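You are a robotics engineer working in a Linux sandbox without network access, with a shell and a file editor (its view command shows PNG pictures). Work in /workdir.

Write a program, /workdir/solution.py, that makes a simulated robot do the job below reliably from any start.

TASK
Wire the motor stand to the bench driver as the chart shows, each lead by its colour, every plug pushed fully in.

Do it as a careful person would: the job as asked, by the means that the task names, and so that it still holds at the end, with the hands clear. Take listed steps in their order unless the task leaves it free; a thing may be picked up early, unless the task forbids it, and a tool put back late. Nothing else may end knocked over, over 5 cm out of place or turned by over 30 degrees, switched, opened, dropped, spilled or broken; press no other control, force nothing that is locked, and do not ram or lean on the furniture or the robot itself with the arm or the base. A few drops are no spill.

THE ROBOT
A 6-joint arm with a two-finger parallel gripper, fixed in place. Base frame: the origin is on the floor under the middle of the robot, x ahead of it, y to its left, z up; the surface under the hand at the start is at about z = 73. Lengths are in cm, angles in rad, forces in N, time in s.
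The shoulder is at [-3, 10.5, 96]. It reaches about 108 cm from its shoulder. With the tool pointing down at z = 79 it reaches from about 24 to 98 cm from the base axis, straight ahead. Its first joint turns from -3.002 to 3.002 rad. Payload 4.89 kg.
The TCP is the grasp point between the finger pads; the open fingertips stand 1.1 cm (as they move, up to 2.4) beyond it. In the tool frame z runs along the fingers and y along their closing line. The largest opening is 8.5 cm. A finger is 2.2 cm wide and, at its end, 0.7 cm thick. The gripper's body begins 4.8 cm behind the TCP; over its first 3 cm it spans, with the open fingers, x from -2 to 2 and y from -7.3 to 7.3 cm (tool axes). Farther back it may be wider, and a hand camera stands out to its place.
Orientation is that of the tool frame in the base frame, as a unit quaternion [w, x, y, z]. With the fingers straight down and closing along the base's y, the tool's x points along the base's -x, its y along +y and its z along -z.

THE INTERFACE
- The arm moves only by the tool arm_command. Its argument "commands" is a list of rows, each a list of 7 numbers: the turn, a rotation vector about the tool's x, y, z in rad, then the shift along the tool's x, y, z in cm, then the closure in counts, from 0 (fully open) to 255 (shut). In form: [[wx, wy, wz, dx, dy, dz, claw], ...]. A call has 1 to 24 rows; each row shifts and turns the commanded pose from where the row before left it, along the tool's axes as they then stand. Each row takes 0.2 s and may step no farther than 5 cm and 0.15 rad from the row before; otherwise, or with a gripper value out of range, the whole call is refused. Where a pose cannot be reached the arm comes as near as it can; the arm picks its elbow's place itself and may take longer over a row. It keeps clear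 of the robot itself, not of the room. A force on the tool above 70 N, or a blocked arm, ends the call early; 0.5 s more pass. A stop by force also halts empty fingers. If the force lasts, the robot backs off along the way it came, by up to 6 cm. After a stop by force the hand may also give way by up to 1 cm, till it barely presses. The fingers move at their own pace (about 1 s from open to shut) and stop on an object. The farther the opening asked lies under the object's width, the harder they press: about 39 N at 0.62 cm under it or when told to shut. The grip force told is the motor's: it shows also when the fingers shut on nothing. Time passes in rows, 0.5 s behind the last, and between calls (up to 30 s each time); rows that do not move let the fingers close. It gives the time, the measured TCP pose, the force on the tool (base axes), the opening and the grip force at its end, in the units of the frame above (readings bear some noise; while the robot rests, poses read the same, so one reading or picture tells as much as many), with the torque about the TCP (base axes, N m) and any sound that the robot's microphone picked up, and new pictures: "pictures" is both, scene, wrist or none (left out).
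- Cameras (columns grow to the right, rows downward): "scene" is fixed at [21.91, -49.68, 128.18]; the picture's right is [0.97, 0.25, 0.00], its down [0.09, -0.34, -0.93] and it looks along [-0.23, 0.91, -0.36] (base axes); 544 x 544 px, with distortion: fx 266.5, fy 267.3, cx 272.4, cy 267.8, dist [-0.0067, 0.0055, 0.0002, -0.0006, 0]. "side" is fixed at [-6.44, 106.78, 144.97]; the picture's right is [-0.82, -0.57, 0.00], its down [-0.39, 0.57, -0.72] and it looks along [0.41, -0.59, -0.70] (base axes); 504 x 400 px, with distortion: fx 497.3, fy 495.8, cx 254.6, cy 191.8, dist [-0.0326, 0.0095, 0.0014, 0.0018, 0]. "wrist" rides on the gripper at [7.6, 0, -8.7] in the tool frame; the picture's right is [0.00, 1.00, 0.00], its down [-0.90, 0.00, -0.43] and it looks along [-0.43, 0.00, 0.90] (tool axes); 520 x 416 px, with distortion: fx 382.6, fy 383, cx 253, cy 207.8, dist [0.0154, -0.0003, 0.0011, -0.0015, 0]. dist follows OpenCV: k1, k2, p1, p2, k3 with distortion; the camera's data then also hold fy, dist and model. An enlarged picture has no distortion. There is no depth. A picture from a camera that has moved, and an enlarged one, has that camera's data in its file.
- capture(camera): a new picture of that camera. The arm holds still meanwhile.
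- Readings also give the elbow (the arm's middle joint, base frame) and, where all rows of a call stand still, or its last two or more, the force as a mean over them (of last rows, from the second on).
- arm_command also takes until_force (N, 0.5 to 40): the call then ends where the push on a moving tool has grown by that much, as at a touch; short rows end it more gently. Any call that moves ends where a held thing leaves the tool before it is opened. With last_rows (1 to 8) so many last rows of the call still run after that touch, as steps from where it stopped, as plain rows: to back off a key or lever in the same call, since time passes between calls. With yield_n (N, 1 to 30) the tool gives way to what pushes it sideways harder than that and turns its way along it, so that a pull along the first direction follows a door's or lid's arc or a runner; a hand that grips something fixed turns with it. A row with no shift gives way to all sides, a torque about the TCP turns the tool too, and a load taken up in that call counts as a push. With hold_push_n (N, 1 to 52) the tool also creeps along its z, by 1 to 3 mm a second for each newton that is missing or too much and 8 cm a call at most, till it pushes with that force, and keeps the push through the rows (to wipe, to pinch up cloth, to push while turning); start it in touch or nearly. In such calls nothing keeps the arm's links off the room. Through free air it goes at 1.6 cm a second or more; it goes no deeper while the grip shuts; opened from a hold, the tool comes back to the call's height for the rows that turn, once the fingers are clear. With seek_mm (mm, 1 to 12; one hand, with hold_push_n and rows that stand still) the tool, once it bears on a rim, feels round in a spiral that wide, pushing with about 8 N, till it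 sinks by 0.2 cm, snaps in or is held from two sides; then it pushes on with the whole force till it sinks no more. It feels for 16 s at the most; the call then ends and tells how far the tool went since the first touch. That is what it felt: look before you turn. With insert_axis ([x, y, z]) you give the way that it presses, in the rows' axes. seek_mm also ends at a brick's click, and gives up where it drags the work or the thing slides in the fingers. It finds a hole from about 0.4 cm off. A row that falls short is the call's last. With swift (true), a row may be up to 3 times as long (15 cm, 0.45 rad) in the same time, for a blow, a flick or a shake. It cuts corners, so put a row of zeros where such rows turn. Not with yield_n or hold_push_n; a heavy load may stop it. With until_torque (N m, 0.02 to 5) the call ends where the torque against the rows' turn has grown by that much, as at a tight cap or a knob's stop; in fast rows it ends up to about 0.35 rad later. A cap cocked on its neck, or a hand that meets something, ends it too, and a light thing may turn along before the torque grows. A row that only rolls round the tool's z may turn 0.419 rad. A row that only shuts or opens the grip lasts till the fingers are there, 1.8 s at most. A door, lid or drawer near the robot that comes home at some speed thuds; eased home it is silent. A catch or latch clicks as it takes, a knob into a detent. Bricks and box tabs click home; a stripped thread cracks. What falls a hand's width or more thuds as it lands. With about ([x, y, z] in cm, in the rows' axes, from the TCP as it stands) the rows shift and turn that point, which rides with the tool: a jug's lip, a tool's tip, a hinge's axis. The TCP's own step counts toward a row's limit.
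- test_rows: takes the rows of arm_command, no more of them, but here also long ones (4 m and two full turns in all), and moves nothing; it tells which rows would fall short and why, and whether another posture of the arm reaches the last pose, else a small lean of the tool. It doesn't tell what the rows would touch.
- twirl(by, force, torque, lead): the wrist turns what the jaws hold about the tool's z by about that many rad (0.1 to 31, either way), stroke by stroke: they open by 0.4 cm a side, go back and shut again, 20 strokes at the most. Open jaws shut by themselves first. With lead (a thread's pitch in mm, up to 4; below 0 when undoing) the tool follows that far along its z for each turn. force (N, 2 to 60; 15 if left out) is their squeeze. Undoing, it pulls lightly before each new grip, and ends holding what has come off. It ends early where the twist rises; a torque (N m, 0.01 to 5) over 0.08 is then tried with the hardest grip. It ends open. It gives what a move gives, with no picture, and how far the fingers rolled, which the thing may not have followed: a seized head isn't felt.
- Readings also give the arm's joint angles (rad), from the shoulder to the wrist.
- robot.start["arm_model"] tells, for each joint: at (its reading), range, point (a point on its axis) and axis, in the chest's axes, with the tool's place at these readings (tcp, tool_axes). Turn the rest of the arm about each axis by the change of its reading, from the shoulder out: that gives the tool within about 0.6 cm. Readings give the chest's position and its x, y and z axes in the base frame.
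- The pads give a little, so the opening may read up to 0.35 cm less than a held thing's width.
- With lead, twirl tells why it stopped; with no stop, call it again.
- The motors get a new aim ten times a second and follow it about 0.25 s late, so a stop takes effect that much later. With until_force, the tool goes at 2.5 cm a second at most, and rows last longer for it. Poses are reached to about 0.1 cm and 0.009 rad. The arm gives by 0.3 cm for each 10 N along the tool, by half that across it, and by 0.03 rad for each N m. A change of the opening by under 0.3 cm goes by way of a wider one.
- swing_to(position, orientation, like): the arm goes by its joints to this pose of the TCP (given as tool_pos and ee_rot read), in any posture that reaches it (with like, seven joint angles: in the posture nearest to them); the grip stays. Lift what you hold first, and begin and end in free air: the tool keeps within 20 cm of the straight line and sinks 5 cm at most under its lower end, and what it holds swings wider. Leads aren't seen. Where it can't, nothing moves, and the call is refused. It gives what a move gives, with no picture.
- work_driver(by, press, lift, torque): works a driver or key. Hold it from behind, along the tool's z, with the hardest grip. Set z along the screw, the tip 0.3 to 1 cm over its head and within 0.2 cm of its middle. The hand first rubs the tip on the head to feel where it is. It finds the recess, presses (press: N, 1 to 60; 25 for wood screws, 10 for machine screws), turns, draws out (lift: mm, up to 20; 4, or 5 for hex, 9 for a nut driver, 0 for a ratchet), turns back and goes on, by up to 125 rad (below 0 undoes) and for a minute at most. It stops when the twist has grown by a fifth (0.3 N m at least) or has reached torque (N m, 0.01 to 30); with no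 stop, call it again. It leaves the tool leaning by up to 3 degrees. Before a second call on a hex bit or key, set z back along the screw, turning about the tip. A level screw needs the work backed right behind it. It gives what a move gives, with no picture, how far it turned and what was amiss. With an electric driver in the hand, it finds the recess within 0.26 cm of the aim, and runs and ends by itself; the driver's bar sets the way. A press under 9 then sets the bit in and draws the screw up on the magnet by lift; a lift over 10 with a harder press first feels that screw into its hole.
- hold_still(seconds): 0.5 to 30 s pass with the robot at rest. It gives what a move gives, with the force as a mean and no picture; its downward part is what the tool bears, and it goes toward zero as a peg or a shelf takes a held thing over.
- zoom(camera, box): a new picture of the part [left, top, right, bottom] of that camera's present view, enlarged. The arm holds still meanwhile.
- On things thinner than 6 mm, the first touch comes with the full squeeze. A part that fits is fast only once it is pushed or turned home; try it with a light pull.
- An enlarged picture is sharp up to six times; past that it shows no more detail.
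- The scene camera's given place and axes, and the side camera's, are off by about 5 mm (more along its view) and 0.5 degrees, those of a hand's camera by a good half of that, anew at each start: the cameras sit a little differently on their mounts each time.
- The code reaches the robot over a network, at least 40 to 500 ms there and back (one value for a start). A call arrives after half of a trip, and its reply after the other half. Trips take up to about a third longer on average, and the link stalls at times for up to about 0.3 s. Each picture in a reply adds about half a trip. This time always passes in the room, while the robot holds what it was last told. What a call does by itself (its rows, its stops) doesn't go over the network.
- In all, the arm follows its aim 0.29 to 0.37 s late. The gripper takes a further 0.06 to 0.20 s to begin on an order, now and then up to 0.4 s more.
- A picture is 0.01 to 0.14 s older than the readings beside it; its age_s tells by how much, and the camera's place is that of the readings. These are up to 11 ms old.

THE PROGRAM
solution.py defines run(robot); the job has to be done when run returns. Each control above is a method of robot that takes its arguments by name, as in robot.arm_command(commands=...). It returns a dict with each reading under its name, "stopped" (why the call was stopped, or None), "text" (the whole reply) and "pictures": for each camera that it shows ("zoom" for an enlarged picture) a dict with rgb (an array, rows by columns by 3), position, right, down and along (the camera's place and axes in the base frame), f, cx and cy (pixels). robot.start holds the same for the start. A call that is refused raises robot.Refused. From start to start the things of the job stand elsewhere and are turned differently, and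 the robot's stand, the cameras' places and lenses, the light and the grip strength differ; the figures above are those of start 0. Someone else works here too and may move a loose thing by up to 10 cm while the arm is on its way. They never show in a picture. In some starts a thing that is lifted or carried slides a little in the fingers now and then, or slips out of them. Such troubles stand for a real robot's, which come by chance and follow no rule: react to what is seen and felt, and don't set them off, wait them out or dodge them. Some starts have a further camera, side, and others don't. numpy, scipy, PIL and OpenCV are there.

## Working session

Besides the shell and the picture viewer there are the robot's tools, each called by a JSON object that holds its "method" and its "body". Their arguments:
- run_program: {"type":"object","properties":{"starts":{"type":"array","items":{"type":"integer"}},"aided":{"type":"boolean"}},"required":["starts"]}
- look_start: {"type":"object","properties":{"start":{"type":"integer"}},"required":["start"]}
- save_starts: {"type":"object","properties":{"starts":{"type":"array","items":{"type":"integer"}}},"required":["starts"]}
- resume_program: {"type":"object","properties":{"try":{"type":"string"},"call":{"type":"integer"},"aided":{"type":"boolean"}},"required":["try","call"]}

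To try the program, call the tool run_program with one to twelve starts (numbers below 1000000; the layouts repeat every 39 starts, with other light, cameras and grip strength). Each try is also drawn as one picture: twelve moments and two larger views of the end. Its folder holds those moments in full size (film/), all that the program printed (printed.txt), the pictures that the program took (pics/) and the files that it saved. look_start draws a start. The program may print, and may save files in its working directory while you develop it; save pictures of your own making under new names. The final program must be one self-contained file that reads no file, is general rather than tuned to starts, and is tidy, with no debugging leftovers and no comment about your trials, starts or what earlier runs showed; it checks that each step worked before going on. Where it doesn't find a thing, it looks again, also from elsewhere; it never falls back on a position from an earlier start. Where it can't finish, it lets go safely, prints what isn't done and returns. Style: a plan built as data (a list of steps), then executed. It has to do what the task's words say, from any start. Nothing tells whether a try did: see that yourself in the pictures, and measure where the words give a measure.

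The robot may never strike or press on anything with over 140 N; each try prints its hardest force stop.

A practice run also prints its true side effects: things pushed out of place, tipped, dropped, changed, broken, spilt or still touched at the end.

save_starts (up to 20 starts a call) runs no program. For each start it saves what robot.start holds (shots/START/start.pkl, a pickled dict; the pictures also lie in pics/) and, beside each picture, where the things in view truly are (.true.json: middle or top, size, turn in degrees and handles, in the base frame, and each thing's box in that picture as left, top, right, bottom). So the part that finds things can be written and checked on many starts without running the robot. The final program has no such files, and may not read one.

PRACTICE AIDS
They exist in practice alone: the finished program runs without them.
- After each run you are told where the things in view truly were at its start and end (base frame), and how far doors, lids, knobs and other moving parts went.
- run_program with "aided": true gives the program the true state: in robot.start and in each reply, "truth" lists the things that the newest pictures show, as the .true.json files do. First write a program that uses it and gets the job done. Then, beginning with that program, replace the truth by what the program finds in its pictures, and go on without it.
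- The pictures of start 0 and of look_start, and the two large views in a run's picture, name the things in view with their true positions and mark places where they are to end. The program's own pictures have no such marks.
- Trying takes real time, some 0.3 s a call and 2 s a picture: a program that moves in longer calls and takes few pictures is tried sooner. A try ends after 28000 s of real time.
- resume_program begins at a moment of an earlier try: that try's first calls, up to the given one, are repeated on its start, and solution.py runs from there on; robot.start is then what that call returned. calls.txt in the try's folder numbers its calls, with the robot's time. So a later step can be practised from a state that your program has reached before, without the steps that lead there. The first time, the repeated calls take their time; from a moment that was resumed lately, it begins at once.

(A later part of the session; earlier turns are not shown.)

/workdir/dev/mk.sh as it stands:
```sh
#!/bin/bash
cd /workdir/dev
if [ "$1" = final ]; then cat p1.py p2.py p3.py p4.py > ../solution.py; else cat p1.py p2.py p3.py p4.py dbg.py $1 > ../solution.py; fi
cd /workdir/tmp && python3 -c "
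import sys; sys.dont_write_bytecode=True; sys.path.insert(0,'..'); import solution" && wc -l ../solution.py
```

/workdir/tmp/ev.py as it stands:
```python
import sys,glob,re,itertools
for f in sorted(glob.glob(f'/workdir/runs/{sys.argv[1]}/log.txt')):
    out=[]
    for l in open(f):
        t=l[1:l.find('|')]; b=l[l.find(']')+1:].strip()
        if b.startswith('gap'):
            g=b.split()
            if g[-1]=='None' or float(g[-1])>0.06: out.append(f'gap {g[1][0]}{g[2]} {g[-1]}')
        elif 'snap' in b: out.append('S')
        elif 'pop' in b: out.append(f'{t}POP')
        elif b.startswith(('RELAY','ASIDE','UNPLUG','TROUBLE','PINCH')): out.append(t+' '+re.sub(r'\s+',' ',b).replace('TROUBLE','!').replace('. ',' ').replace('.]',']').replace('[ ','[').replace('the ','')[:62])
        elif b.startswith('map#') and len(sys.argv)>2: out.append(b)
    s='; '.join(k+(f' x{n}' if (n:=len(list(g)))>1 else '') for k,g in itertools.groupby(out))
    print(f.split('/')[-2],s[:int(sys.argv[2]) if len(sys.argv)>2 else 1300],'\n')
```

{"method": "run_program", "body": {"starts": [0,3,4], "aided": true}}

```text
start 0: the program ran to its end; ended at 443 s after 173 calls; force stops 0; side effects: none; picture: runs/023_start0/film.png
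truly, at the start (base frame, cm): green lead middle [30.3, 62.0, 73.5]; green plug middle [28.8, 81.4, 73.6], turned -167.0 degrees; green plug middle [33.9, 43.1, 73.6], turned 25.0 degrees; grey lead middle [38.6, 53.2, 73.3]; grey plug middle [36.6, 72.8, 73.6], turned -22.0 degrees; grey plug middle [40.6, 33.6, 73.6], turned -112.0 degrees; yellow lead middle [29.1, 54.3, 73.3]; yellow plug middle [30.0, 73.6, 73.8], turned -167.0 degrees; yellow plug middle [30.1, 35.3, 73.6], turned 19.0 degrees; blue lead middle [25.1, 51.6, 73.3]; blue plug middle [25.0, 71.4, 73.6], turned -31.0 degrees; blue plug middle [25.3, 31.8, 73.6], turned -97.0 degrees; dead battery middle [37.1, 14.0, 74.4], turned -82.0 degrees; wiring chart middle [63.6, 55.4, 86.3], turned -90.0 degrees
truly, at the end (base frame, cm): green lead middle [33.2, 56.5, 75.5]; green plug middle [43.9, 63.5, 77.0], turned 90.0 degrees; green plug middle [43.9, 49.3, 77.0], turned 90.0 degrees; grey lead middle [33.2, 56.0, 75.5]; grey plug middle [43.8, 60.0, 77.0], turned 90.0 degrees; grey plug middle [43.8, 52.8, 77.0], turned -11.0 degrees; yellow lead middle [28.9, 54.3, 73.3]; yellow plug middle [29.9, 73.8, 73.6], turned 15.0 degrees; yellow plug middle [30.1, 35.1, 73.6], turned 22.0 degrees; blue lead middle [25.1, 51.6, 73.3]; blue plug middle [25.0, 71.4, 73.6], turned -31.0 degrees; blue plug middle [25.3, 31.8, 73.6], turned -97.0 degrees; wiring chart middle [63.6, 55.4, 86.3], turned -90.0 degrees; dead battery middle [37.1, 14.0, 74.4], turned -82.0 degrees
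truly, parts that move: brown spares box right back ear turns from 90 (shut) to 0 (open) degrees: 0 at the start, 0 to 0 on the way, 0 at the end; brown spares box right lid wing turns from 90 (shut) to 0 (open) degrees: 0 at the start, 0 to 0 on the way, 0 at the end
Not done: cut off by the debug limit

start 3: the program ran to its end; ended at 483 s after 180 calls; force stops 0; side effects: none; picture: runs/023_start3/film.png
truly, at the start (base frame, cm): green lead middle [37.8, 61.0, 73.3]; green plug middle [38.0, 80.8, 73.6], turned -161.0 degrees; green plug middle [37.5, 41.2, 73.6], turned -148.0 degrees; grey lead middle [33.9, 63.8, 73.3]; grey plug middle [34.1, 83.5, 73.6], turned 11.0 degrees; grey plug middle [33.9, 44.2, 73.6], turned 61.0 degrees; yellow lead middle [30.3, 63.5, 73.3]; yellow plug middle [30.7, 83.3, 73.6], turned -131.0 degrees; yellow plug middle [29.9, 43.7, 73.6], turned -145.0 degrees; blue lead middle [32.3, 50.7, 73.4]; blue plug middle [36.9, 69.6, 73.6], turned 70.0 degrees; blue plug middle [30.2, 31.2, 73.6], turned -13.0 degrees; wiring chart middle [63.9, 61.8, 86.3], turned -91.0 degrees; dead battery middle [37.1, 19.0, 74.4], turned -82.0 degrees; white dome middle [42.1, 4.0, 83.6], turned -90.0 degrees
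truly, at the end (base frame, cm): green lead middle [34.2, 63.0, 75.7]; green plug middle [43.9, 68.5, 77.0], turned -90.0 degrees; green plug middle [43.9, 54.2, 77.0], turned -90.0 degrees; grey lead middle [34.1, 63.2, 75.1]; grey plug middle [43.8, 65.0, 77.0], turned 90.0 degrees; grey plug middle [43.8, 57.7, 77.0], turned 82.0 degrees; yellow lead middle [29.9, 63.5, 73.3]; yellow plug middle [30.9, 83.3, 73.6], turned -150.0 degrees; yellow plug middle [29.9, 43.7, 73.6], turned -63.0 degrees; blue lead middle [31.2, 50.9, 73.5]; blue plug middle [35.4, 69.8, 73.6], turned 13.0 degrees; blue plug middle [30.3, 31.2, 73.6], turned -179.0 degrees; wiring chart middle [63.9, 61.8, 86.3], turned -91.0 degrees; bearing carton middle [24.6, 100.5, 74.0], turned 7.0 degrees
truly, parts that move: brown spares box right back ear turns from 90 (shut) to 0 (open) degrees: 0 at the start, 0 to 0 on the way, 0 at the end; brown spares box right side turns from 90 (shut) to 0 (open) degrees: 0 at the start, 0 to 0 on the way, 0 at the end; brown spares box right lid wing turns from 90 (shut) to 0 (open) degrees: 0 at the start, 0 to 0 on the way, 0 at the end
Not done: cut off by the debug limit

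start 4: the program ran to its end; ended at 579 s after 196 calls; force stops 0; side effects: none; picture: runs/023_start4/film.png
truly, at the start (base frame, cm): green lead middle [41.0, 60.4, 73.3]; green plug middle [41.6, 80.2, 73.6], turned -155.0 degrees; green plug middle [40.4, 40.6, 73.6], turned -136.0 degrees; grey lead middle [31.5, 59.7, 73.4]; grey plug middle [35.5, 78.9, 73.6], turned 165.0 degrees; grey plug middle [27.3, 40.5, 73.6], turned -7.0 degrees; yellow lead middle [31.2, 52.3, 73.3]; yellow plug middle [30.4, 71.9, 73.6], turned 170.0 degrees; yellow plug middle [30.1, 33.1, 73.6], turned 151.0 degrees; blue lead middle [34.4, 44.7, 73.3]; blue plug middle [35.7, 64.5, 73.6], turned -21.0 degrees; blue plug middle [33.0, 25.0, 73.6], turned -114.0 degrees; wiring chart middle [64.0, 55.7, 86.3], turned -89.0 degrees
truly, at the end (base frame, cm): green lead middle [33.4, 55.3, 75.5]; green plug middle [43.9, 63.5, 77.0], turned 89.0 degrees; green plug middle [43.9, 49.2, 77.0], turned -69.0 degrees; grey lead middle [33.2, 57.2, 75.1]; grey plug middle [43.8, 60.0, 77.0], turned 90.0 degrees; grey plug middle [43.8, 52.7, 77.0], turned 51.0 degrees; yellow lead middle [31.0, 52.5, 73.3]; yellow plug middle [30.2, 72.2, 73.6], turned -20.0 degrees; yellow plug middle [30.2, 32.7, 73.6], turned -169.0 degrees; blue lead middle [33.9, 44.8, 73.3]; blue plug middle [35.7, 64.4, 73.6], turned -137.0 degrees; blue plug middle [33.0, 25.0, 73.6], turned -126.0 degrees; wiring chart middle [64.0, 55.7, 86.3], turned -89.0 degrees
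truly, parts that move: brown spares box right back ear turns from 90 (shut) to 0 (open) degrees: 0 at the start, 0 to 0 on the way, 0 at the end; brown spares box right lid wing turns from 90 (shut) to 0 (open) degrees: 0 at the start, 0 to 0 on the way, 0 at the end; brown spares box right side turns from 90 (shut) to 0 (open) degrees: 0 at the start, 0 to 0 on the way, 0 at the end
Not done: cut off by the debug limit
```

```bash
cd /workdir/tmp; python3 ev.py '023_*'; for s in 0 3 4; do grep -A8 UNPLUG ../runs/023_start$s/log.txt | cut -c1-190; grep "gap " ../runs/023_start$s/log.txt | tail -8 | awk '{printf "%s ", $NF}'; echo; done
```

```text
023_start0 S x3; 220 RELAY green from [-0 -9] landing [-8 15] rest [-9 -23] 0.7s; 220 UNPLUG stand A; 236POP; S x2 

023_start3 S x3; 242 RELAY green from [0 5] landing [-9 -22] rest [-18 15] 0.8s; 242 UNPLUG driver W; 260POP; S x2 

023_start4 54 RELAY green from [-3 21] landing [-6 -24] rest [-18 12] 0.7s; S x3; 338 RELAY green from [-0 5] landing [-17 -20] rest [-10 18] 0.8s; 338 UNPLUG driver W; 355POP; S x2 

[220|267] UNPLUG stand A
[232|274]   seize [-0.16 -0.04 -0.07] z 78.65 lean -0.00 roll 0.00 yaw 0.00 open 2.10 width 1.20
[236|279]    stop [39.01 49.32 78.66] F [-0.29  0.   -0.22] w 1.2  ['heard: pop']
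[284|359]    stop [35.61 35.46 75.44] F [-0.8  0.1  0.5] w 1.2 stopped in row 12: the force on the tool changed by as much as was asked; the commanded pose now lies on the r []
[298|371] map#13 gree[-9,-25] gree[-8,16] yell[-14,-24] yell[-15,16] blue[-20,14] blue[-19,-27]
[307|379]   fit#14 green moved [-0.03 -0.02 -0.06] z 0.64 yaw 1.41 pitch -0.04 score 0.70 truth-est [ 0.07 -0.1  -0.  ] tilt 89
[314|383]    stop [35.75 71.71 75.42] F [-1.8   0.32  2.87] w 2.1 stopped in row 13: the force on the tool changed by as much as was asked; the commanded pose now lies on the r []
[315|384]   seize [-0.05 -0.1   0.15] z 75.45 lean 0.00 roll 0.00 yaw 1.41 open 2.10 width 1.19
[330|412]   fit#15 green moved [ 0.13  0.04 -0.14] z 6.85 yaw 0.01 pitch 0.03 score 0.70 truth-est [-0.09 -0.03  0.24] tilt 90
-0.02 -0.03 -0.02 0.0 -0.08 -0.09 -0.07 -0.06 
[242|298] UNPLUG driver W
[256|306]   seize [ 0.04  0.05 -0.07] z 78.76 lean -0.00 roll 0.00 yaw 0.00 open 2.10 width 1.19
[260|311]    stop [39.26 68.53 78.78] F [0.23 0.1  0.07] w 1.19  ['heard: pop']
[309|401]    stop [26.67 78.26 75.42] F [-0.37 -0.56  1.92] w 1.19 stopped in row 13: the force on the tool changed by as much as was asked; the commanded pose now lies on the r []
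[324|416] map#13 gree[-8,-21] gree[-19,15] yell[-15,-20]h yell[-14,21] blue[-14,-33] blue[-9,7]oh
[332|424]   fit#14 green moved [-0.04  0.    0.01] z 0.71 yaw -0.94 pitch -0.00 score 0.72 truth-est [ 0.01 -0.01 -0.15] tilt 90
[341|429]   seize [-0.01 -0.01  0.18] z 75.58 lean 0.00 roll 0.00 yaw -0.94 open 2.10 width 1.26
[356|461]   fit#15 green moved [ 0.1   0.01 -0.14] z 6.74 yaw -0.00 pitch 0.03 score 0.75 truth-est [-0.11 -0.02  0.05] tilt 91
[368|479]    stop [42.82 54.24 79.04] F [-6.39  1.05 -0.2 ] w 1.24 stopped in row 3: it sank and bears again, or is held from two sides; the commanded pose is now the measured o ['heard: sna
-0.11 -0.11 -0.08 -0.1 -0.1 -0.11 -0.06 -0.1 
[338|411] UNPLUG driver W
[351|419]   seize [ 0.07 -0.08 -0.19] z 78.60 lean -0.00 roll 0.00 yaw 0.00 open 2.10 width 1.21
[355|425]    stop [39.24 63.56 78.55] F [-0.1  -0.34  0.09] w 1.21  ['heard: pop']
[405|513]    stop [34.55 76.45 75.41] F [ 0.   0.  -0.4] w 1.21 stopped in row 12: the force on the tool changed by as much as was asked; the commanded pose now lies on the r []
[418|526] map#15 gree[-10,20] gree[-18,-20] yell[-14,15] yell[-15,-26] blue[-12,-34] blue[-9,7]
[430|536]   fit#16 green moved [-0.01 -0.03 -0.06] z 0.64 yaw -1.67 pitch -0.01 score 0.74 truth-est [ 0.01 -0.13 -0.04] tilt 90
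[440|541]    stop [27.45 40.32 75.42] F [-0.2 -0.4  0.5] w 2.16 stopped in row 11: the force on the tool changed by as much as was asked; the commanded pose now lies on the r []
[441|542]   seize [ 0.11 -0.02  0.09] z 75.45 lean 0.00 roll 0.00 yaw -1.67 open 2.10 width 1.21
[458|575]   fit#17 green moved [-0.02  0.09  0.09] z 7.16 yaw -0.00 pitch 0.03 score 0.71 truth-est [ 0.03 -0.14 -0.13] tilt 93
-0.03 -0.07 -0.01 -0.03 -0.13 -0.13 -0.09 -0.11 
```

```bash
cd /workdir/dev; ./mk.sh
```

```text
1515 ../solution.py
```

{"method": "run_program", "body": {"starts": [119,122,126,127,128,130,131,133,135,136,137,146]}}

```text
start 119: the simulator could not run this start; take another

start 122: the simulator could not run this start; take another

start 126: the simulator could not run this start; take another

start 127: the simulator could not run this start; take another

start 128: the simulator could not run this start; take another

start 130: the simulator could not run this start; take another

start 131: the simulator could not run this start; take another

start 133: the simulator could not run this start; take another

start 135: the simulator could not run this start; take another

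start 136: the simulator could not run this start; take another

start 137: the simulator could not run this start; take another

start 146: the simulator could not run this start; take another
```

```bash
cd /workdir/runs; for d in 024_*; do echo $d $(wc -l < $d/log.txt) "$(tail -1 $d/log.txt | cut -c1-130)" $(cat $d/printed.txt); done; cat 024_start119/log.txt | cut -c1-170
```

```text
024_start119 9 [128|389] map#3 grey[-10,-22] grey[-10,19] gree[-4,-23] gree[-5,18] yell[-16,24] yell[-17,-18] blue[-19,-27] blue[-22,14]
024_start122 8 [121|393] map#3 grey[-5,-17]G grey[-6,24] gree[-8,-25] gree[-15,15]n yell[-15,-28] yell[-12,13]h blue[-21,-24] blue[-20,17]
024_start126 11 [109|389]   gap driver ANGLE -0.05
024_start127 14 [148|258]   seize [-0.06 -0.01  0.09] z 75.49 lean 0.00 roll 0.00 yaw -1.71 open 2.10 width 1.23
024_start128 25 [192|451]   pressed [ 0.69 -0.03]
024_start130 19 [151|428]   pressed [0.3  0.05]
024_start131 7 [66|98]   seize [0.13 0.05 0.04] z 75.42 lean 0.00 roll 0.00 yaw -1.66 open 2.10 width 1.20
024_start133 7 [119|378]    stop [39.8  33.38 75.69] F [-0.92 -0.47  2.54] w 1.2 stopped in row 13: the force on the tool changed by as much as w
024_start135 15 [186|447]   pressed [ 0.22 -0.01]
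024_start136 22 [177|440] map#9 gree[-3,-21]o gree[-5,20]o yell[-15,19] yell[-16,-21] blue[-7,-30] blue[-20,9]
024_start137 15 [140|420]   fit#7 grey moved [ 0.05  0.04 -0.18] z 6.91 yaw 0.00 pitch 0.01 score 0.44
024_start146 17 [177|440]   gap driver ANGLE -0.04
[24|37] cal [  0.05  -3.12 -11.01] [-0.38  0.24 -0.23] [array([49.59, 42.5 , 76.97]), array([49.56, 62.01, 76.95])] 0.09
[24|39] cal [  0.05  -3.12 -11.01] [-0.38  0.24 -0.24] [array([49.59, 42.51, 76.97]), array([49.56, 62.01, 76.95])] 0.084
[37|59] map#1 grey[-10,-30] grey[-3,11]G gree[-4,-23] gree[-5,18] yell[-16,23] yell[-17,-18] blue[-19,-27] blue[-22,14]
[48|69]   fit#2 grey moved [ 0.04 -0.03 -0.09] z 0.61 yaw -1.73 pitch 0.00 score 0.49
[48|70] RELAY grey from [ -9. -28.] landing [-9. 18.] rest [-10. -20.] 0.6s
[56|75]    stop [40.33 25.72 75.41] F [0.06 0.05 2.44] w 2.18 stopped in row 13: the force on the tool changed by as much as was asked; the commanded pose now lies on the
[58|76]   seize [-0.07 -0.04  0.1 ] z 75.43 lean 0.00 roll 0.00 yaw -1.73 open 2.10 width 1.20
[113|206]    stop [39.72 33.25 75.68] F [ 0.  -0.3  0.2] w 1.2 stopped in row 11: the force on the tool changed by as much as was asked; the commanded pose now lies on th
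[128|389] map#3 grey[-10,-22] grey[-10,19] gree[-4,-23] gree[-5,18] yell[-16,24] yell[-17,-18] blue[-19,-27] blue[-22,14]
```

{"method": "run_program", "body": {"starts": [158,161,165,166,167,169,170,172,174,175]}}

```text
start 158: the program ran to its end; ended at 760 s after 274 calls; force stops 0; side effects: none; picture: runs/025_start158/film.png
truly, at the start (base frame, cm): green lead middle [45.0, 50.7, 73.3]; green plug middle [44.7, 70.5, 73.6], turned -159.0 degrees; green plug middle [45.3, 30.9, 73.6], turned -136.0 degrees; grey lead middle [43.3, 44.1, 73.3]; grey plug middle [46.3, 63.5, 73.6], turned 84.0 degrees; grey plug middle [40.2, 24.6, 73.6], turned -40.0 degrees; yellow lead middle [33.4, 56.2, 73.3]; yellow plug middle [33.9, 76.0, 73.6], turned -92.0 degrees; yellow plug middle [32.9, 36.4, 73.6], turned -127.0 degrees; blue lead middle [29.0, 46.5, 73.3]; blue plug middle [27.9, 66.3, 73.6], turned -16.0 degrees; blue plug middle [30.2, 26.7, 73.6], turned -124.0 degrees
truly, at the end (base frame, cm): green lead middle [38.6, 51.8, 74.8]; green plug middle [48.9, 58.5, 77.0], turned -84.0 degrees; green plug middle [48.9, 44.2, 77.0], turned 90.0 degrees; grey lead middle [38.2, 51.8, 75.0]; grey plug middle [48.8, 55.0, 77.0], turned 90.0 degrees; grey plug middle [48.8, 47.7, 77.0], turned -85.0 degrees; yellow lead middle [40.2, 52.9, 76.0]; yellow plug middle [48.9, 65.5, 77.0], turned -89.0 degrees; yellow plug middle [48.9, 40.8, 77.0], turned -84.0 degrees; blue lead middle [40.2, 49.9, 75.9]; blue plug middle [48.9, 62.0, 77.0], turned 61.0 degrees; blue plug middle [48.9, 37.2, 77.0], turned 180.0 degrees; wiring chart middle [69.5, 51.5, 86.3], turned -90.0 degrees
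truly, parts that move: brown spares box right back ear turns from 90 (shut) to 0 (open) degrees: 0 at the start, 0 to 0 on the way, 0 at the end; brown spares box right lid wing turns from 90 (shut) to 0 (open) degrees: 0 at the start, 0 to 0 on the way, 0 at the end; brown spares box right side turns from 90 (shut) to 0 (open) degrees: 0 at the start, 0 to 0 on the way, 0 at the end; brown spares box right front ear turns from 90 (shut) to 0 (open) degrees: -0 at the start, -0 to -0 on the way, -0 at the end
All plugs are in.

start 161: the program ran to its end; ended at 715 s after 264 calls; force stops 0; side effects: none; picture: runs/025_start161/film.png
truly, at the start (base frame, cm): green lead middle [42.0, 54.7, 73.3]; green plug middle [41.7, 74.5, 73.6], turned -152.0 degrees; green plug middle [42.4, 34.9, 73.6], turned -133.0 degrees; grey lead middle [39.1, 61.7, 73.3]; grey plug middle [38.4, 81.4, 73.6], turned -26.0 degrees; grey plug middle [39.8, 42.0, 73.6], turned -115.0 degrees; yellow lead middle [30.8, 50.4, 73.3]; yellow plug middle [32.1, 70.2, 73.6], turned -94.0 degrees; yellow plug middle [29.6, 30.7, 73.6], turned -129.0 degrees; blue lead middle [23.6, 54.3, 73.3]; blue plug middle [24.2, 74.1, 73.6], turned -21.0 degrees; blue plug middle [23.0, 34.5, 73.6], turned -129.0 degrees
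truly, at the end (base frame, cm): green lead middle [34.6, 54.6, 75.9]; green plug middle [43.9, 63.5, 77.0], turned 89.0 degrees; green plug middle [43.9, 49.2, 77.0], turned 90.0 degrees; grey lead middle [34.4, 55.1, 75.7]; grey plug middle [43.8, 60.0, 77.0], turned 109.0 degrees; grey plug middle [43.8, 52.7, 77.0], turned -80.0 degrees; yellow lead middle [35.2, 57.5, 76.0]; yellow plug middle [43.9, 70.5, 77.0], turned -95.0 degrees; yellow plug middle [43.9, 45.8, 77.0], turned 177.0 degrees; blue lead middle [35.0, 54.6, 76.5]; blue plug middle [43.9, 67.0, 77.0], turned -120.0 degrees; blue plug middle [43.9, 42.3, 77.0], turned -106.0 degrees; wiring chart middle [64.5, 56.5, 86.3], turned -90.0 degrees
truly, parts that move: brown spares box right lid wing turns from 90 (shut) to 0 (open) degrees: 0 at the start, 0 to 0 on the way, 0 at the end; brown spares box lid flap turns from 90 (shut) to 0 (open) degrees: 0 at the start, 0 to 0 on the way, 0 at the end; brown spares box lid turns from 90 (shut) to 0 (open) degrees: -0 at the start, -0 to -0 on the way, -0 at the end
All plugs are in.

start 165: the program ran to its end; ended at 565 s after 228 calls; force stops 0; side effects: none; picture: runs/025_start165/film.png
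truly, at the start (base frame, cm): green lead middle [41.5, 65.4, 73.3]; green plug middle [43.2, 85.1, 73.6], turned -158.0 degrees; green plug middle [39.8, 45.7, 73.6], turned -139.0 degrees; grey lead middle [35.8, 63.0, 73.3]; grey plug middle [38.0, 82.6, 73.6], turned -34.0 degrees; grey plug middle [33.6, 43.5, 73.6], turned -124.0 degrees; yellow lead middle [30.9, 53.7, 73.3]; yellow plug middle [31.4, 73.5, 73.6], turned -92.0 degrees; yellow plug middle [30.4, 33.9, 73.6], turned -127.0 degrees; blue lead middle [26.5, 62.8, 73.3]; blue plug middle [27.3, 82.6, 73.6], turned -21.0 degrees; blue plug middle [25.6, 43.0, 73.6], turned -130.0 degrees
truly, at the end (base frame, cm): green lead middle [34.2, 61.8, 75.4]; green plug middle [43.9, 68.5, 77.0], turned -91.0 degrees; green plug middle [43.9, 54.2, 77.0], turned 90.0 degrees; grey lead middle [32.9, 62.0, 75.8]; grey plug middle [43.8, 65.0, 77.0], turned -115.0 degrees; grey plug middle [43.8, 57.7, 77.0], turned 89.0 degrees; yellow lead middle [35.0, 63.4, 75.8]; yellow plug middle [43.9, 75.5, 77.0], turned -95.0 degrees; yellow plug middle [43.9, 50.8, 77.0], turned 4.0 degrees; blue lead middle [35.1, 59.7, 76.5]; blue plug middle [43.9, 72.0, 77.0], turned -1.0 degrees; blue plug middle [43.9, 47.3, 77.0], turned 37.0 degrees; wiring chart middle [64.2, 60.7, 86.3], turned -89.0 degrees
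truly, parts that move: brown spares box right back ear turns from 90 (shut) to 0 (open) degrees: 0 at the start, 0 to 0 on the way, 0 at the end; brown spares box right lid wing turns from 90 (shut) to 0 (open) degrees: 0 at the start, 0 to 0 on the way, 0 at the end; brown spares box right side turns from 90 (shut) to 0 (open) degrees: 0 at the start, 0 to 0 on the way, 0 at the end
All plugs are in.

start 166: the program ran to its end; ended at 598 s after 227 calls; force stops 0; side effects: none; picture: runs/025_start166/film.png
truly, at the start (base frame, cm): green lead middle [39.0, 52.7, 73.3]; green plug middle [37.7, 72.5, 73.6], turned -149.0 degrees; green plug middle [40.3, 33.0, 73.6], turned -131.0 degrees; grey lead middle [31.0, 54.0, 73.3]; grey plug middle [32.1, 73.6, 73.6], turned 3.0 degrees; grey plug middle [29.5, 34.4, 73.6], turned -1.0 degrees; yellow lead middle [32.3, 45.5, 73.7]; yellow plug middle [26.7, 64.4, 73.6], turned -161.0 degrees; yellow plug middle [34.1, 25.8, 73.6], turned 0.0 degrees; blue lead middle [25.5, 57.0, 73.3]; blue plug middle [27.2, 76.7, 73.6], turned -22.0 degrees; blue plug middle [23.8, 37.3, 73.6], turned -114.0 degrees
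truly, at the end (base frame, cm): green lead middle [34.1, 58.1, 75.0]; green plug middle [43.9, 63.5, 77.0], turned 69.0 degrees; green plug middle [43.9, 49.2, 77.0], turned 90.0 degrees; grey lead middle [33.2, 57.4, 75.1]; grey plug middle [43.8, 60.0, 77.0], turned -121.0 degrees; grey plug middle [43.8, 52.7, 77.0], turned -77.0 degrees; yellow lead middle [35.1, 58.2, 76.0]; yellow plug middle [43.9, 70.5, 77.0], turned 90.0 degrees; yellow plug middle [43.9, 45.8, 77.0], turned 89.0 degrees; blue lead middle [35.2, 54.7, 76.1]; blue plug middle [43.9, 67.0, 77.0], turned 35.0 degrees; blue plug middle [43.9, 42.3, 77.0], turned -163.0 degrees; wiring chart middle [63.7, 56.3, 86.3], turned -90.0 degrees
truly, parts that move: brown spares box right back ear turns from 90 (shut) to 0 (open) degrees: 0 at the start, 0 to 0 on the way, 0 at the end; brown spares box right side turns from 90 (shut) to 0 (open) degrees: 0 at the start, 0 to 0 on the way, 0 at the end; brown spares box right lid wing turns from 90 (shut) to 0 (open) degrees: 0 at the start, 0 to 0 on the way, 0 at the end
All plugs are in.

start 167: the program ran to its end; ended at 596 s after 226 calls; force stops 0; side effects: none; picture: runs/025_start167/film.png
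truly, at the start (base frame, cm): green lead middle [37.5, 55.6, 73.3]; green plug middle [35.7, 75.3, 73.6], turned -148.0 degrees; green plug middle [39.2, 35.8, 73.6], turned -129.0 degrees; grey lead middle [29.3, 64.1, 73.4]; grey plug middle [24.8, 83.3, 73.6], turned -18.0 degrees; grey plug middle [34.1, 45.0, 73.6], turned 107.0 degrees; yellow lead middle [31.7, 52.6, 73.3]; yellow plug middle [28.9, 72.1, 73.6], turned -3.0 degrees; yellow plug middle [34.3, 33.1, 73.6], turned 33.0 degrees; blue lead middle [24.3, 55.2, 73.3]; blue plug middle [24.9, 75.0, 73.6], turned -18.0 degrees; blue plug middle [23.6, 35.4, 73.6], turned -104.0 degrees
truly, at the end (base frame, cm): green lead middle [33.7, 62.1, 75.1]; green plug middle [43.9, 68.5, 77.0], turned -5.0 degrees; green plug middle [43.9, 54.2, 77.0], turned 90.0 degrees; grey lead middle [33.0, 62.0, 75.1]; grey plug middle [43.8, 65.0, 77.0], turned -93.0 degrees; grey plug middle [43.8, 57.7, 77.0], turned 90.0 degrees; yellow lead middle [35.2, 63.1, 76.1]; yellow plug middle [43.9, 75.5, 77.0], turned 95.0 degrees; yellow plug middle [43.9, 50.8, 77.0], turned 130.0 degrees; blue lead middle [35.1, 59.7, 76.1]; blue plug middle [43.9, 72.0, 77.0], turned -6.0 degrees; blue plug middle [43.9, 47.3, 77.0], turned 64.0 degrees; wiring chart middle [64.5, 61.5, 86.3], turned -90.0 degrees
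truly, parts that move: brown spares box right lid wing turns from 90 (shut) to 0 (open) degrees: 0 at the start, 0 to 0 on the way, 0 at the end; brown spares box lid turns from 90 (shut) to 0 (open) degrees: -0 at the start, -0 to -0 on the way, -0 at the end
All plugs are in.

start 169: the program ran to its end; ended at 1276 s after 467 calls; force stops 0; side effects: none; picture: runs/025_start169/film.png
truly, at the start (base frame, cm): green lead middle [39.8, 57.2, 73.3]; green plug middle [40.8, 76.6, 73.6], turned 21.0 degrees; green plug middle [38.5, 37.8, 73.6], turned 15.0 degrees; grey lead middle [29.5, 59.3, 73.3]; grey plug middle [31.4, 78.9, 73.6], turned -33.0 degrees; grey plug middle [27.7, 39.7, 73.6], turned -123.0 degrees; yellow lead middle [40.1, 47.0, 73.5]; yellow plug middle [34.9, 65.8, 73.6], turned -155.0 degrees; yellow plug middle [41.8, 27.3, 73.6], turned 3.0 degrees; blue lead middle [33.4, 47.6, 73.4]; blue plug middle [37.2, 67.0, 73.7], turned 76.0 degrees; blue plug middle [29.9, 28.2, 73.6], turned -22.0 degrees; wiring chart middle [64.4, 56.5, 86.3], turned -90.0 degrees; dead battery middle [37.1, 14.0, 74.4], turned -82.0 degrees
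truly, at the end (base frame, cm): green lead middle [34.9, 54.9, 77.4]; green plug middle [43.9, 63.5, 77.0], turned 100.0 degrees; green plug middle [43.9, 49.3, 77.0], turned 90.0 degrees; grey lead middle [33.0, 58.2, 75.7]; grey plug middle [43.7, 60.0, 77.0], turned 149.0 degrees; grey plug middle [43.7, 52.8, 77.0], turned -74.0 degrees; yellow lead middle [38.8, 56.2, 77.0]; yellow plug middle [43.9, 45.8, 77.0], turned 90.0 degrees; yellow plug middle [43.8, 70.5, 77.0], turned -89.0 degrees; blue lead middle [37.2, 53.9, 78.2]; blue plug middle [43.8, 67.0, 77.0], turned 58.0 degrees; blue plug middle [43.9, 42.3, 77.0], turned 91.0 degrees; wiring chart middle [64.4, 56.5, 86.3], turned -90.0 degrees
truly, parts that move: brown spares box right back ear turns from 90 (shut) to 0 (open) degrees: 0 at the start, 0 to 0 on the way, 0 at the end; brown spares box right lid wing turns from 90 (shut) to 0 (open) degrees: 0 at the start, 0 to 0 on the way, 0 at the end; brown spares box right side turns from 90 (shut) to 0 (open) degrees: 0 at the start, 0 to 0 on the way, 0 at the end
All plugs are in.

start 170: the program ran to its end; ended at 724 s after 259 calls; force stops 0; side effects: none; picture: runs/025_start170/film.png
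truly, at the start (base frame, cm): green lead middle [40.5, 49.2, 73.4]; green plug middle [42.1, 68.8, 73.6], turned -17.0 degrees; green plug middle [38.8, 29.5, 73.6], turned -134.0 degrees; grey lead middle [39.4, 50.4, 73.3]; grey plug middle [34.6, 69.5, 73.6], turned 1.0 degrees; grey plug middle [44.1, 31.3, 73.6], turned -122.0 degrees; yellow lead middle [30.8, 47.7, 73.3]; yellow plug middle [27.1, 67.1, 73.6], turned -79.0 degrees; yellow plug middle [34.6, 28.2, 73.6], turned -115.0 degrees; blue lead middle [24.5, 52.7, 73.3]; blue plug middle [23.1, 72.5, 73.6], turned -15.0 degrees; blue plug middle [25.9, 33.0, 73.6], turned -124.0 degrees; white dome middle [42.1, -1.0, 83.6], turned -90.0 degrees; dead battery middle [37.1, 14.0, 74.4], turned -82.0 degrees; ball robot middle [42.1, -1.0, 79.0], turned -90.0 degrees; ball robot leaflet middle [64.0, -1.0, 86.3], turned -90.0 degrees
truly, at the end (base frame, cm): green lead middle [34.1, 55.8, 75.2]; green plug middle [43.9, 63.5, 77.0], turned -87.0 degrees; green plug middle [43.9, 49.2, 77.0], turned 90.0 degrees; grey lead middle [32.9, 57.0, 75.8]; grey plug middle [43.8, 60.0, 77.0], turned 105.0 degrees; grey plug middle [43.8, 52.7, 77.0], turned 90.0 degrees; yellow lead middle [35.0, 58.0, 75.7]; yellow plug middle [43.9, 70.5, 77.0], turned -36.0 degrees; yellow plug middle [43.9, 45.8, 77.0], turned -133.0 degrees; blue lead middle [35.1, 54.7, 76.0]; blue plug middle [43.9, 67.0, 77.0], turned 73.0 degrees; blue plug middle [43.9, 42.3, 77.0], turned -166.0 degrees; wiring chart middle [64.5, 56.5, 86.3], turned -90.0 degrees
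All plugs are in.

start 172: the program ran to its end; ended at 655 s after 249 calls; force stops 0; side effects: none; picture: runs/025_start172/film.png
truly, at the start (base frame, cm): green lead middle [43.1, 52.2, 73.3]; green plug middle [41.1, 71.8, 73.6], turned -147.0 degrees; green plug middle [45.2, 32.5, 73.6], turned -128.0 degrees; grey lead middle [32.9, 61.0, 73.3]; grey plug middle [30.6, 80.6, 73.6], turned -21.0 degrees; grey plug middle [35.1, 41.4, 73.6], turned -111.0 degrees; yellow lead middle [30.7, 46.6, 73.3]; yellow plug middle [27.2, 66.1, 73.6], turned -80.0 degrees; yellow plug middle [34.2, 27.2, 73.6], turned -115.0 degrees; blue lead middle [27.0, 54.7, 73.3]; blue plug middle [25.7, 74.4, 73.6], turned -15.0 degrees; blue plug middle [28.3, 34.9, 73.6], turned -124.0 degrees; white dome middle [42.1, -1.0, 83.6], turned -90.0 degrees; ball robot leaflet middle [64.0, -1.0, 86.3], turned -90.0 degrees; dead battery middle [37.1, 14.0, 74.4], turned -82.0 degrees; ball robot middle [42.1, -1.0, 79.0], turned -90.0 degrees
truly, at the end (base frame, cm): green lead middle [34.0, 58.2, 75.1]; green plug middle [43.9, 63.5, 77.0], turned -38.0 degrees; green plug middle [43.9, 49.2, 77.0], turned 91.0 degrees; grey lead middle [33.1, 57.2, 75.1]; grey plug middle [43.8, 60.0, 77.0], turned -118.0 degrees; grey plug middle [43.8, 52.7, 77.0], turned -8.0 degrees; yellow lead middle [35.2, 58.0, 75.9]; yellow plug middle [43.9, 70.5, 77.0], turned 101.0 degrees; yellow plug middle [43.9, 45.8, 77.0], turned -72.0 degrees; blue lead middle [35.1, 54.8, 76.2]; blue plug middle [43.9, 67.0, 77.0], turned -38.0 degrees; blue plug middle [43.9, 42.2, 77.0], turned -53.0 degrees; wiring chart middle [64.5, 56.5, 86.3], turned -90.0 degrees
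truly, parts that move: brown spares box right back ear turns from 90 (shut) to 0 (open) degrees: 0 at the start, 0 to 0 on the way, 0 at the end; brown spares box right lid wing turns from 90 (shut) to 0 (open) degrees: 0 at the start, 0 to 0 on the way, 0 at the end; brown spares box right side turns from 90 (shut) to 0 (open) degrees: 0 at the start, 0 to 0 on the way, 0 at the end
All plugs are in.

start 174: the program ran to its end; ended at 856 s after 301 calls; force stops 0; side effects: none; picture: runs/025_start174/film.png
truly, at the start (base frame, cm): green lead middle [46.2, 62.1, 73.3]; green plug middle [45.5, 81.9, 73.6], turned -151.0 degrees; green plug middle [46.9, 42.3, 73.6], turned -132.0 degrees; grey lead middle [35.2, 55.8, 73.3]; grey plug middle [33.5, 75.4, 73.6], turned -23.0 degrees; grey plug middle [36.9, 36.1, 73.6], turned -112.0 degrees; yellow lead middle [44.9, 44.1, 73.3]; yellow plug middle [40.8, 63.5, 73.6], turned -79.0 degrees; yellow plug middle [48.9, 24.7, 73.6], turned -114.0 degrees; blue lead middle [30.3, 55.0, 73.3]; blue plug middle [27.9, 74.7, 73.6], turned -12.0 degrees; blue plug middle [32.8, 35.4, 73.6], turned -120.0 degrees; white dome middle [47.1, -1.0, 83.6], turned -90.0 degrees; ball robot leaflet middle [69.0, -1.0, 86.3], turned -90.0 degrees; ball robot middle [47.1, -1.0, 79.0], turned -90.0 degrees; dead battery middle [42.1, 14.0, 74.4], turned -82.0 degrees
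truly, at the end (base frame, cm): green lead middle [38.9, 57.6, 75.2]; green plug middle [48.8, 63.5, 77.0], turned 110.0 degrees; green plug middle [48.9, 49.3, 77.0], turned 90.0 degrees; grey lead middle [39.5, 55.1, 76.7]; grey plug middle [48.7, 60.0, 77.0], turned 166.0 degrees; grey plug middle [48.8, 52.8, 77.0], turned 90.0 degrees; yellow lead middle [40.4, 58.1, 76.3]; yellow plug middle [48.8, 70.5, 77.0], turned 91.0 degrees; yellow plug middle [48.9, 45.8, 77.0], turned 90.0 degrees; blue lead middle [39.9, 54.8, 77.9]; blue plug middle [48.8, 67.0, 77.0], turned 74.0 degrees; blue plug middle [48.9, 42.3, 77.0], turned 144.0 degrees; wiring chart middle [69.4, 55.5, 86.3], turned -90.0 degrees
truly, parts that move: brown spares box right back ear turns from 90 (shut) to 0 (open) degrees: 0 at the start, 0 to 0 on the way, 0 at the end; brown spares box right lid wing turns from 90 (shut) to 0 (open) degrees: 0 at the start, 0 to 0 on the way, 0 at the end; brown spares box right side turns from 90 (shut) to 0 (open) degrees: 0 at the start, 0 to 0 on the way, 0 at the end; brown spares box right front ear turns from 90 (shut) to 0 (open) degrees: -0 at the start, -0 to -0 on the way, -0 at the end
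All plugs are in.

start 175: the program ran to its end; ended at 675 s after 262 calls; force stops 0; side effects: none; picture: runs/025_start175/film.png
truly, at the start (base frame, cm): green lead middle [40.9, 57.4, 73.3]; green plug middle [40.0, 77.2, 73.6], turned -150.0 degrees; green plug middle [41.7, 37.6, 73.6], turned -132.0 degrees; grey lead middle [32.9, 58.7, 73.3]; grey plug middle [32.6, 78.3, 73.6], turned -5.0 degrees; grey plug middle [32.9, 39.0, 73.6], turned 89.0 degrees; yellow lead middle [28.5, 57.2, 73.3]; yellow plug middle [29.0, 76.3, 73.6], turned 18.0 degrees; yellow plug middle [28.2, 38.2, 73.6], turned 18.0 degrees; blue lead middle [31.3, 48.4, 73.4]; blue plug middle [24.8, 67.1, 73.6], turned 96.0 degrees; blue plug middle [37.3, 29.5, 73.6], turned 2.0 degrees
truly, at the end (base frame, cm): green lead middle [33.7, 56.1, 74.8]; green plug middle [43.9, 63.5, 77.0], turned 90.0 degrees; green plug middle [43.9, 49.2, 77.0], turned -87.0 degrees; grey lead middle [33.0, 57.1, 75.3]; grey plug middle [43.8, 60.0, 77.0], turned 119.0 degrees; grey plug middle [43.8, 52.7, 77.0], turned -78.0 degrees; yellow lead middle [35.2, 58.0, 75.7]; yellow plug middle [43.9, 70.5, 77.0], turned -96.0 degrees; yellow plug middle [43.9, 45.8, 77.0], turned -119.0 degrees; blue lead middle [35.3, 54.8, 75.5]; blue plug middle [43.9, 67.0, 77.0], turned -90.0 degrees; blue plug middle [43.9, 42.2, 77.0], turned -90.0 degrees; wiring chart middle [64.5, 56.5, 86.3], turned -90.0 degrees
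truly, parts that move: brown spares box right lid wing turns from 90 (shut) to 0 (open) degrees: 0 at the start, 0 to 0 on the way, 0 at the end; brown spares box lid turns from 90 (shut) to 0 (open) degrees: -0 at the start, -0 to -0 on the way, -0 at the end; brown spares box lid flap turns from 90 (shut) to 0 (open) degrees: 0 at the start, 0 to 0 on the way, 0 at the end
All plugs are in.
```

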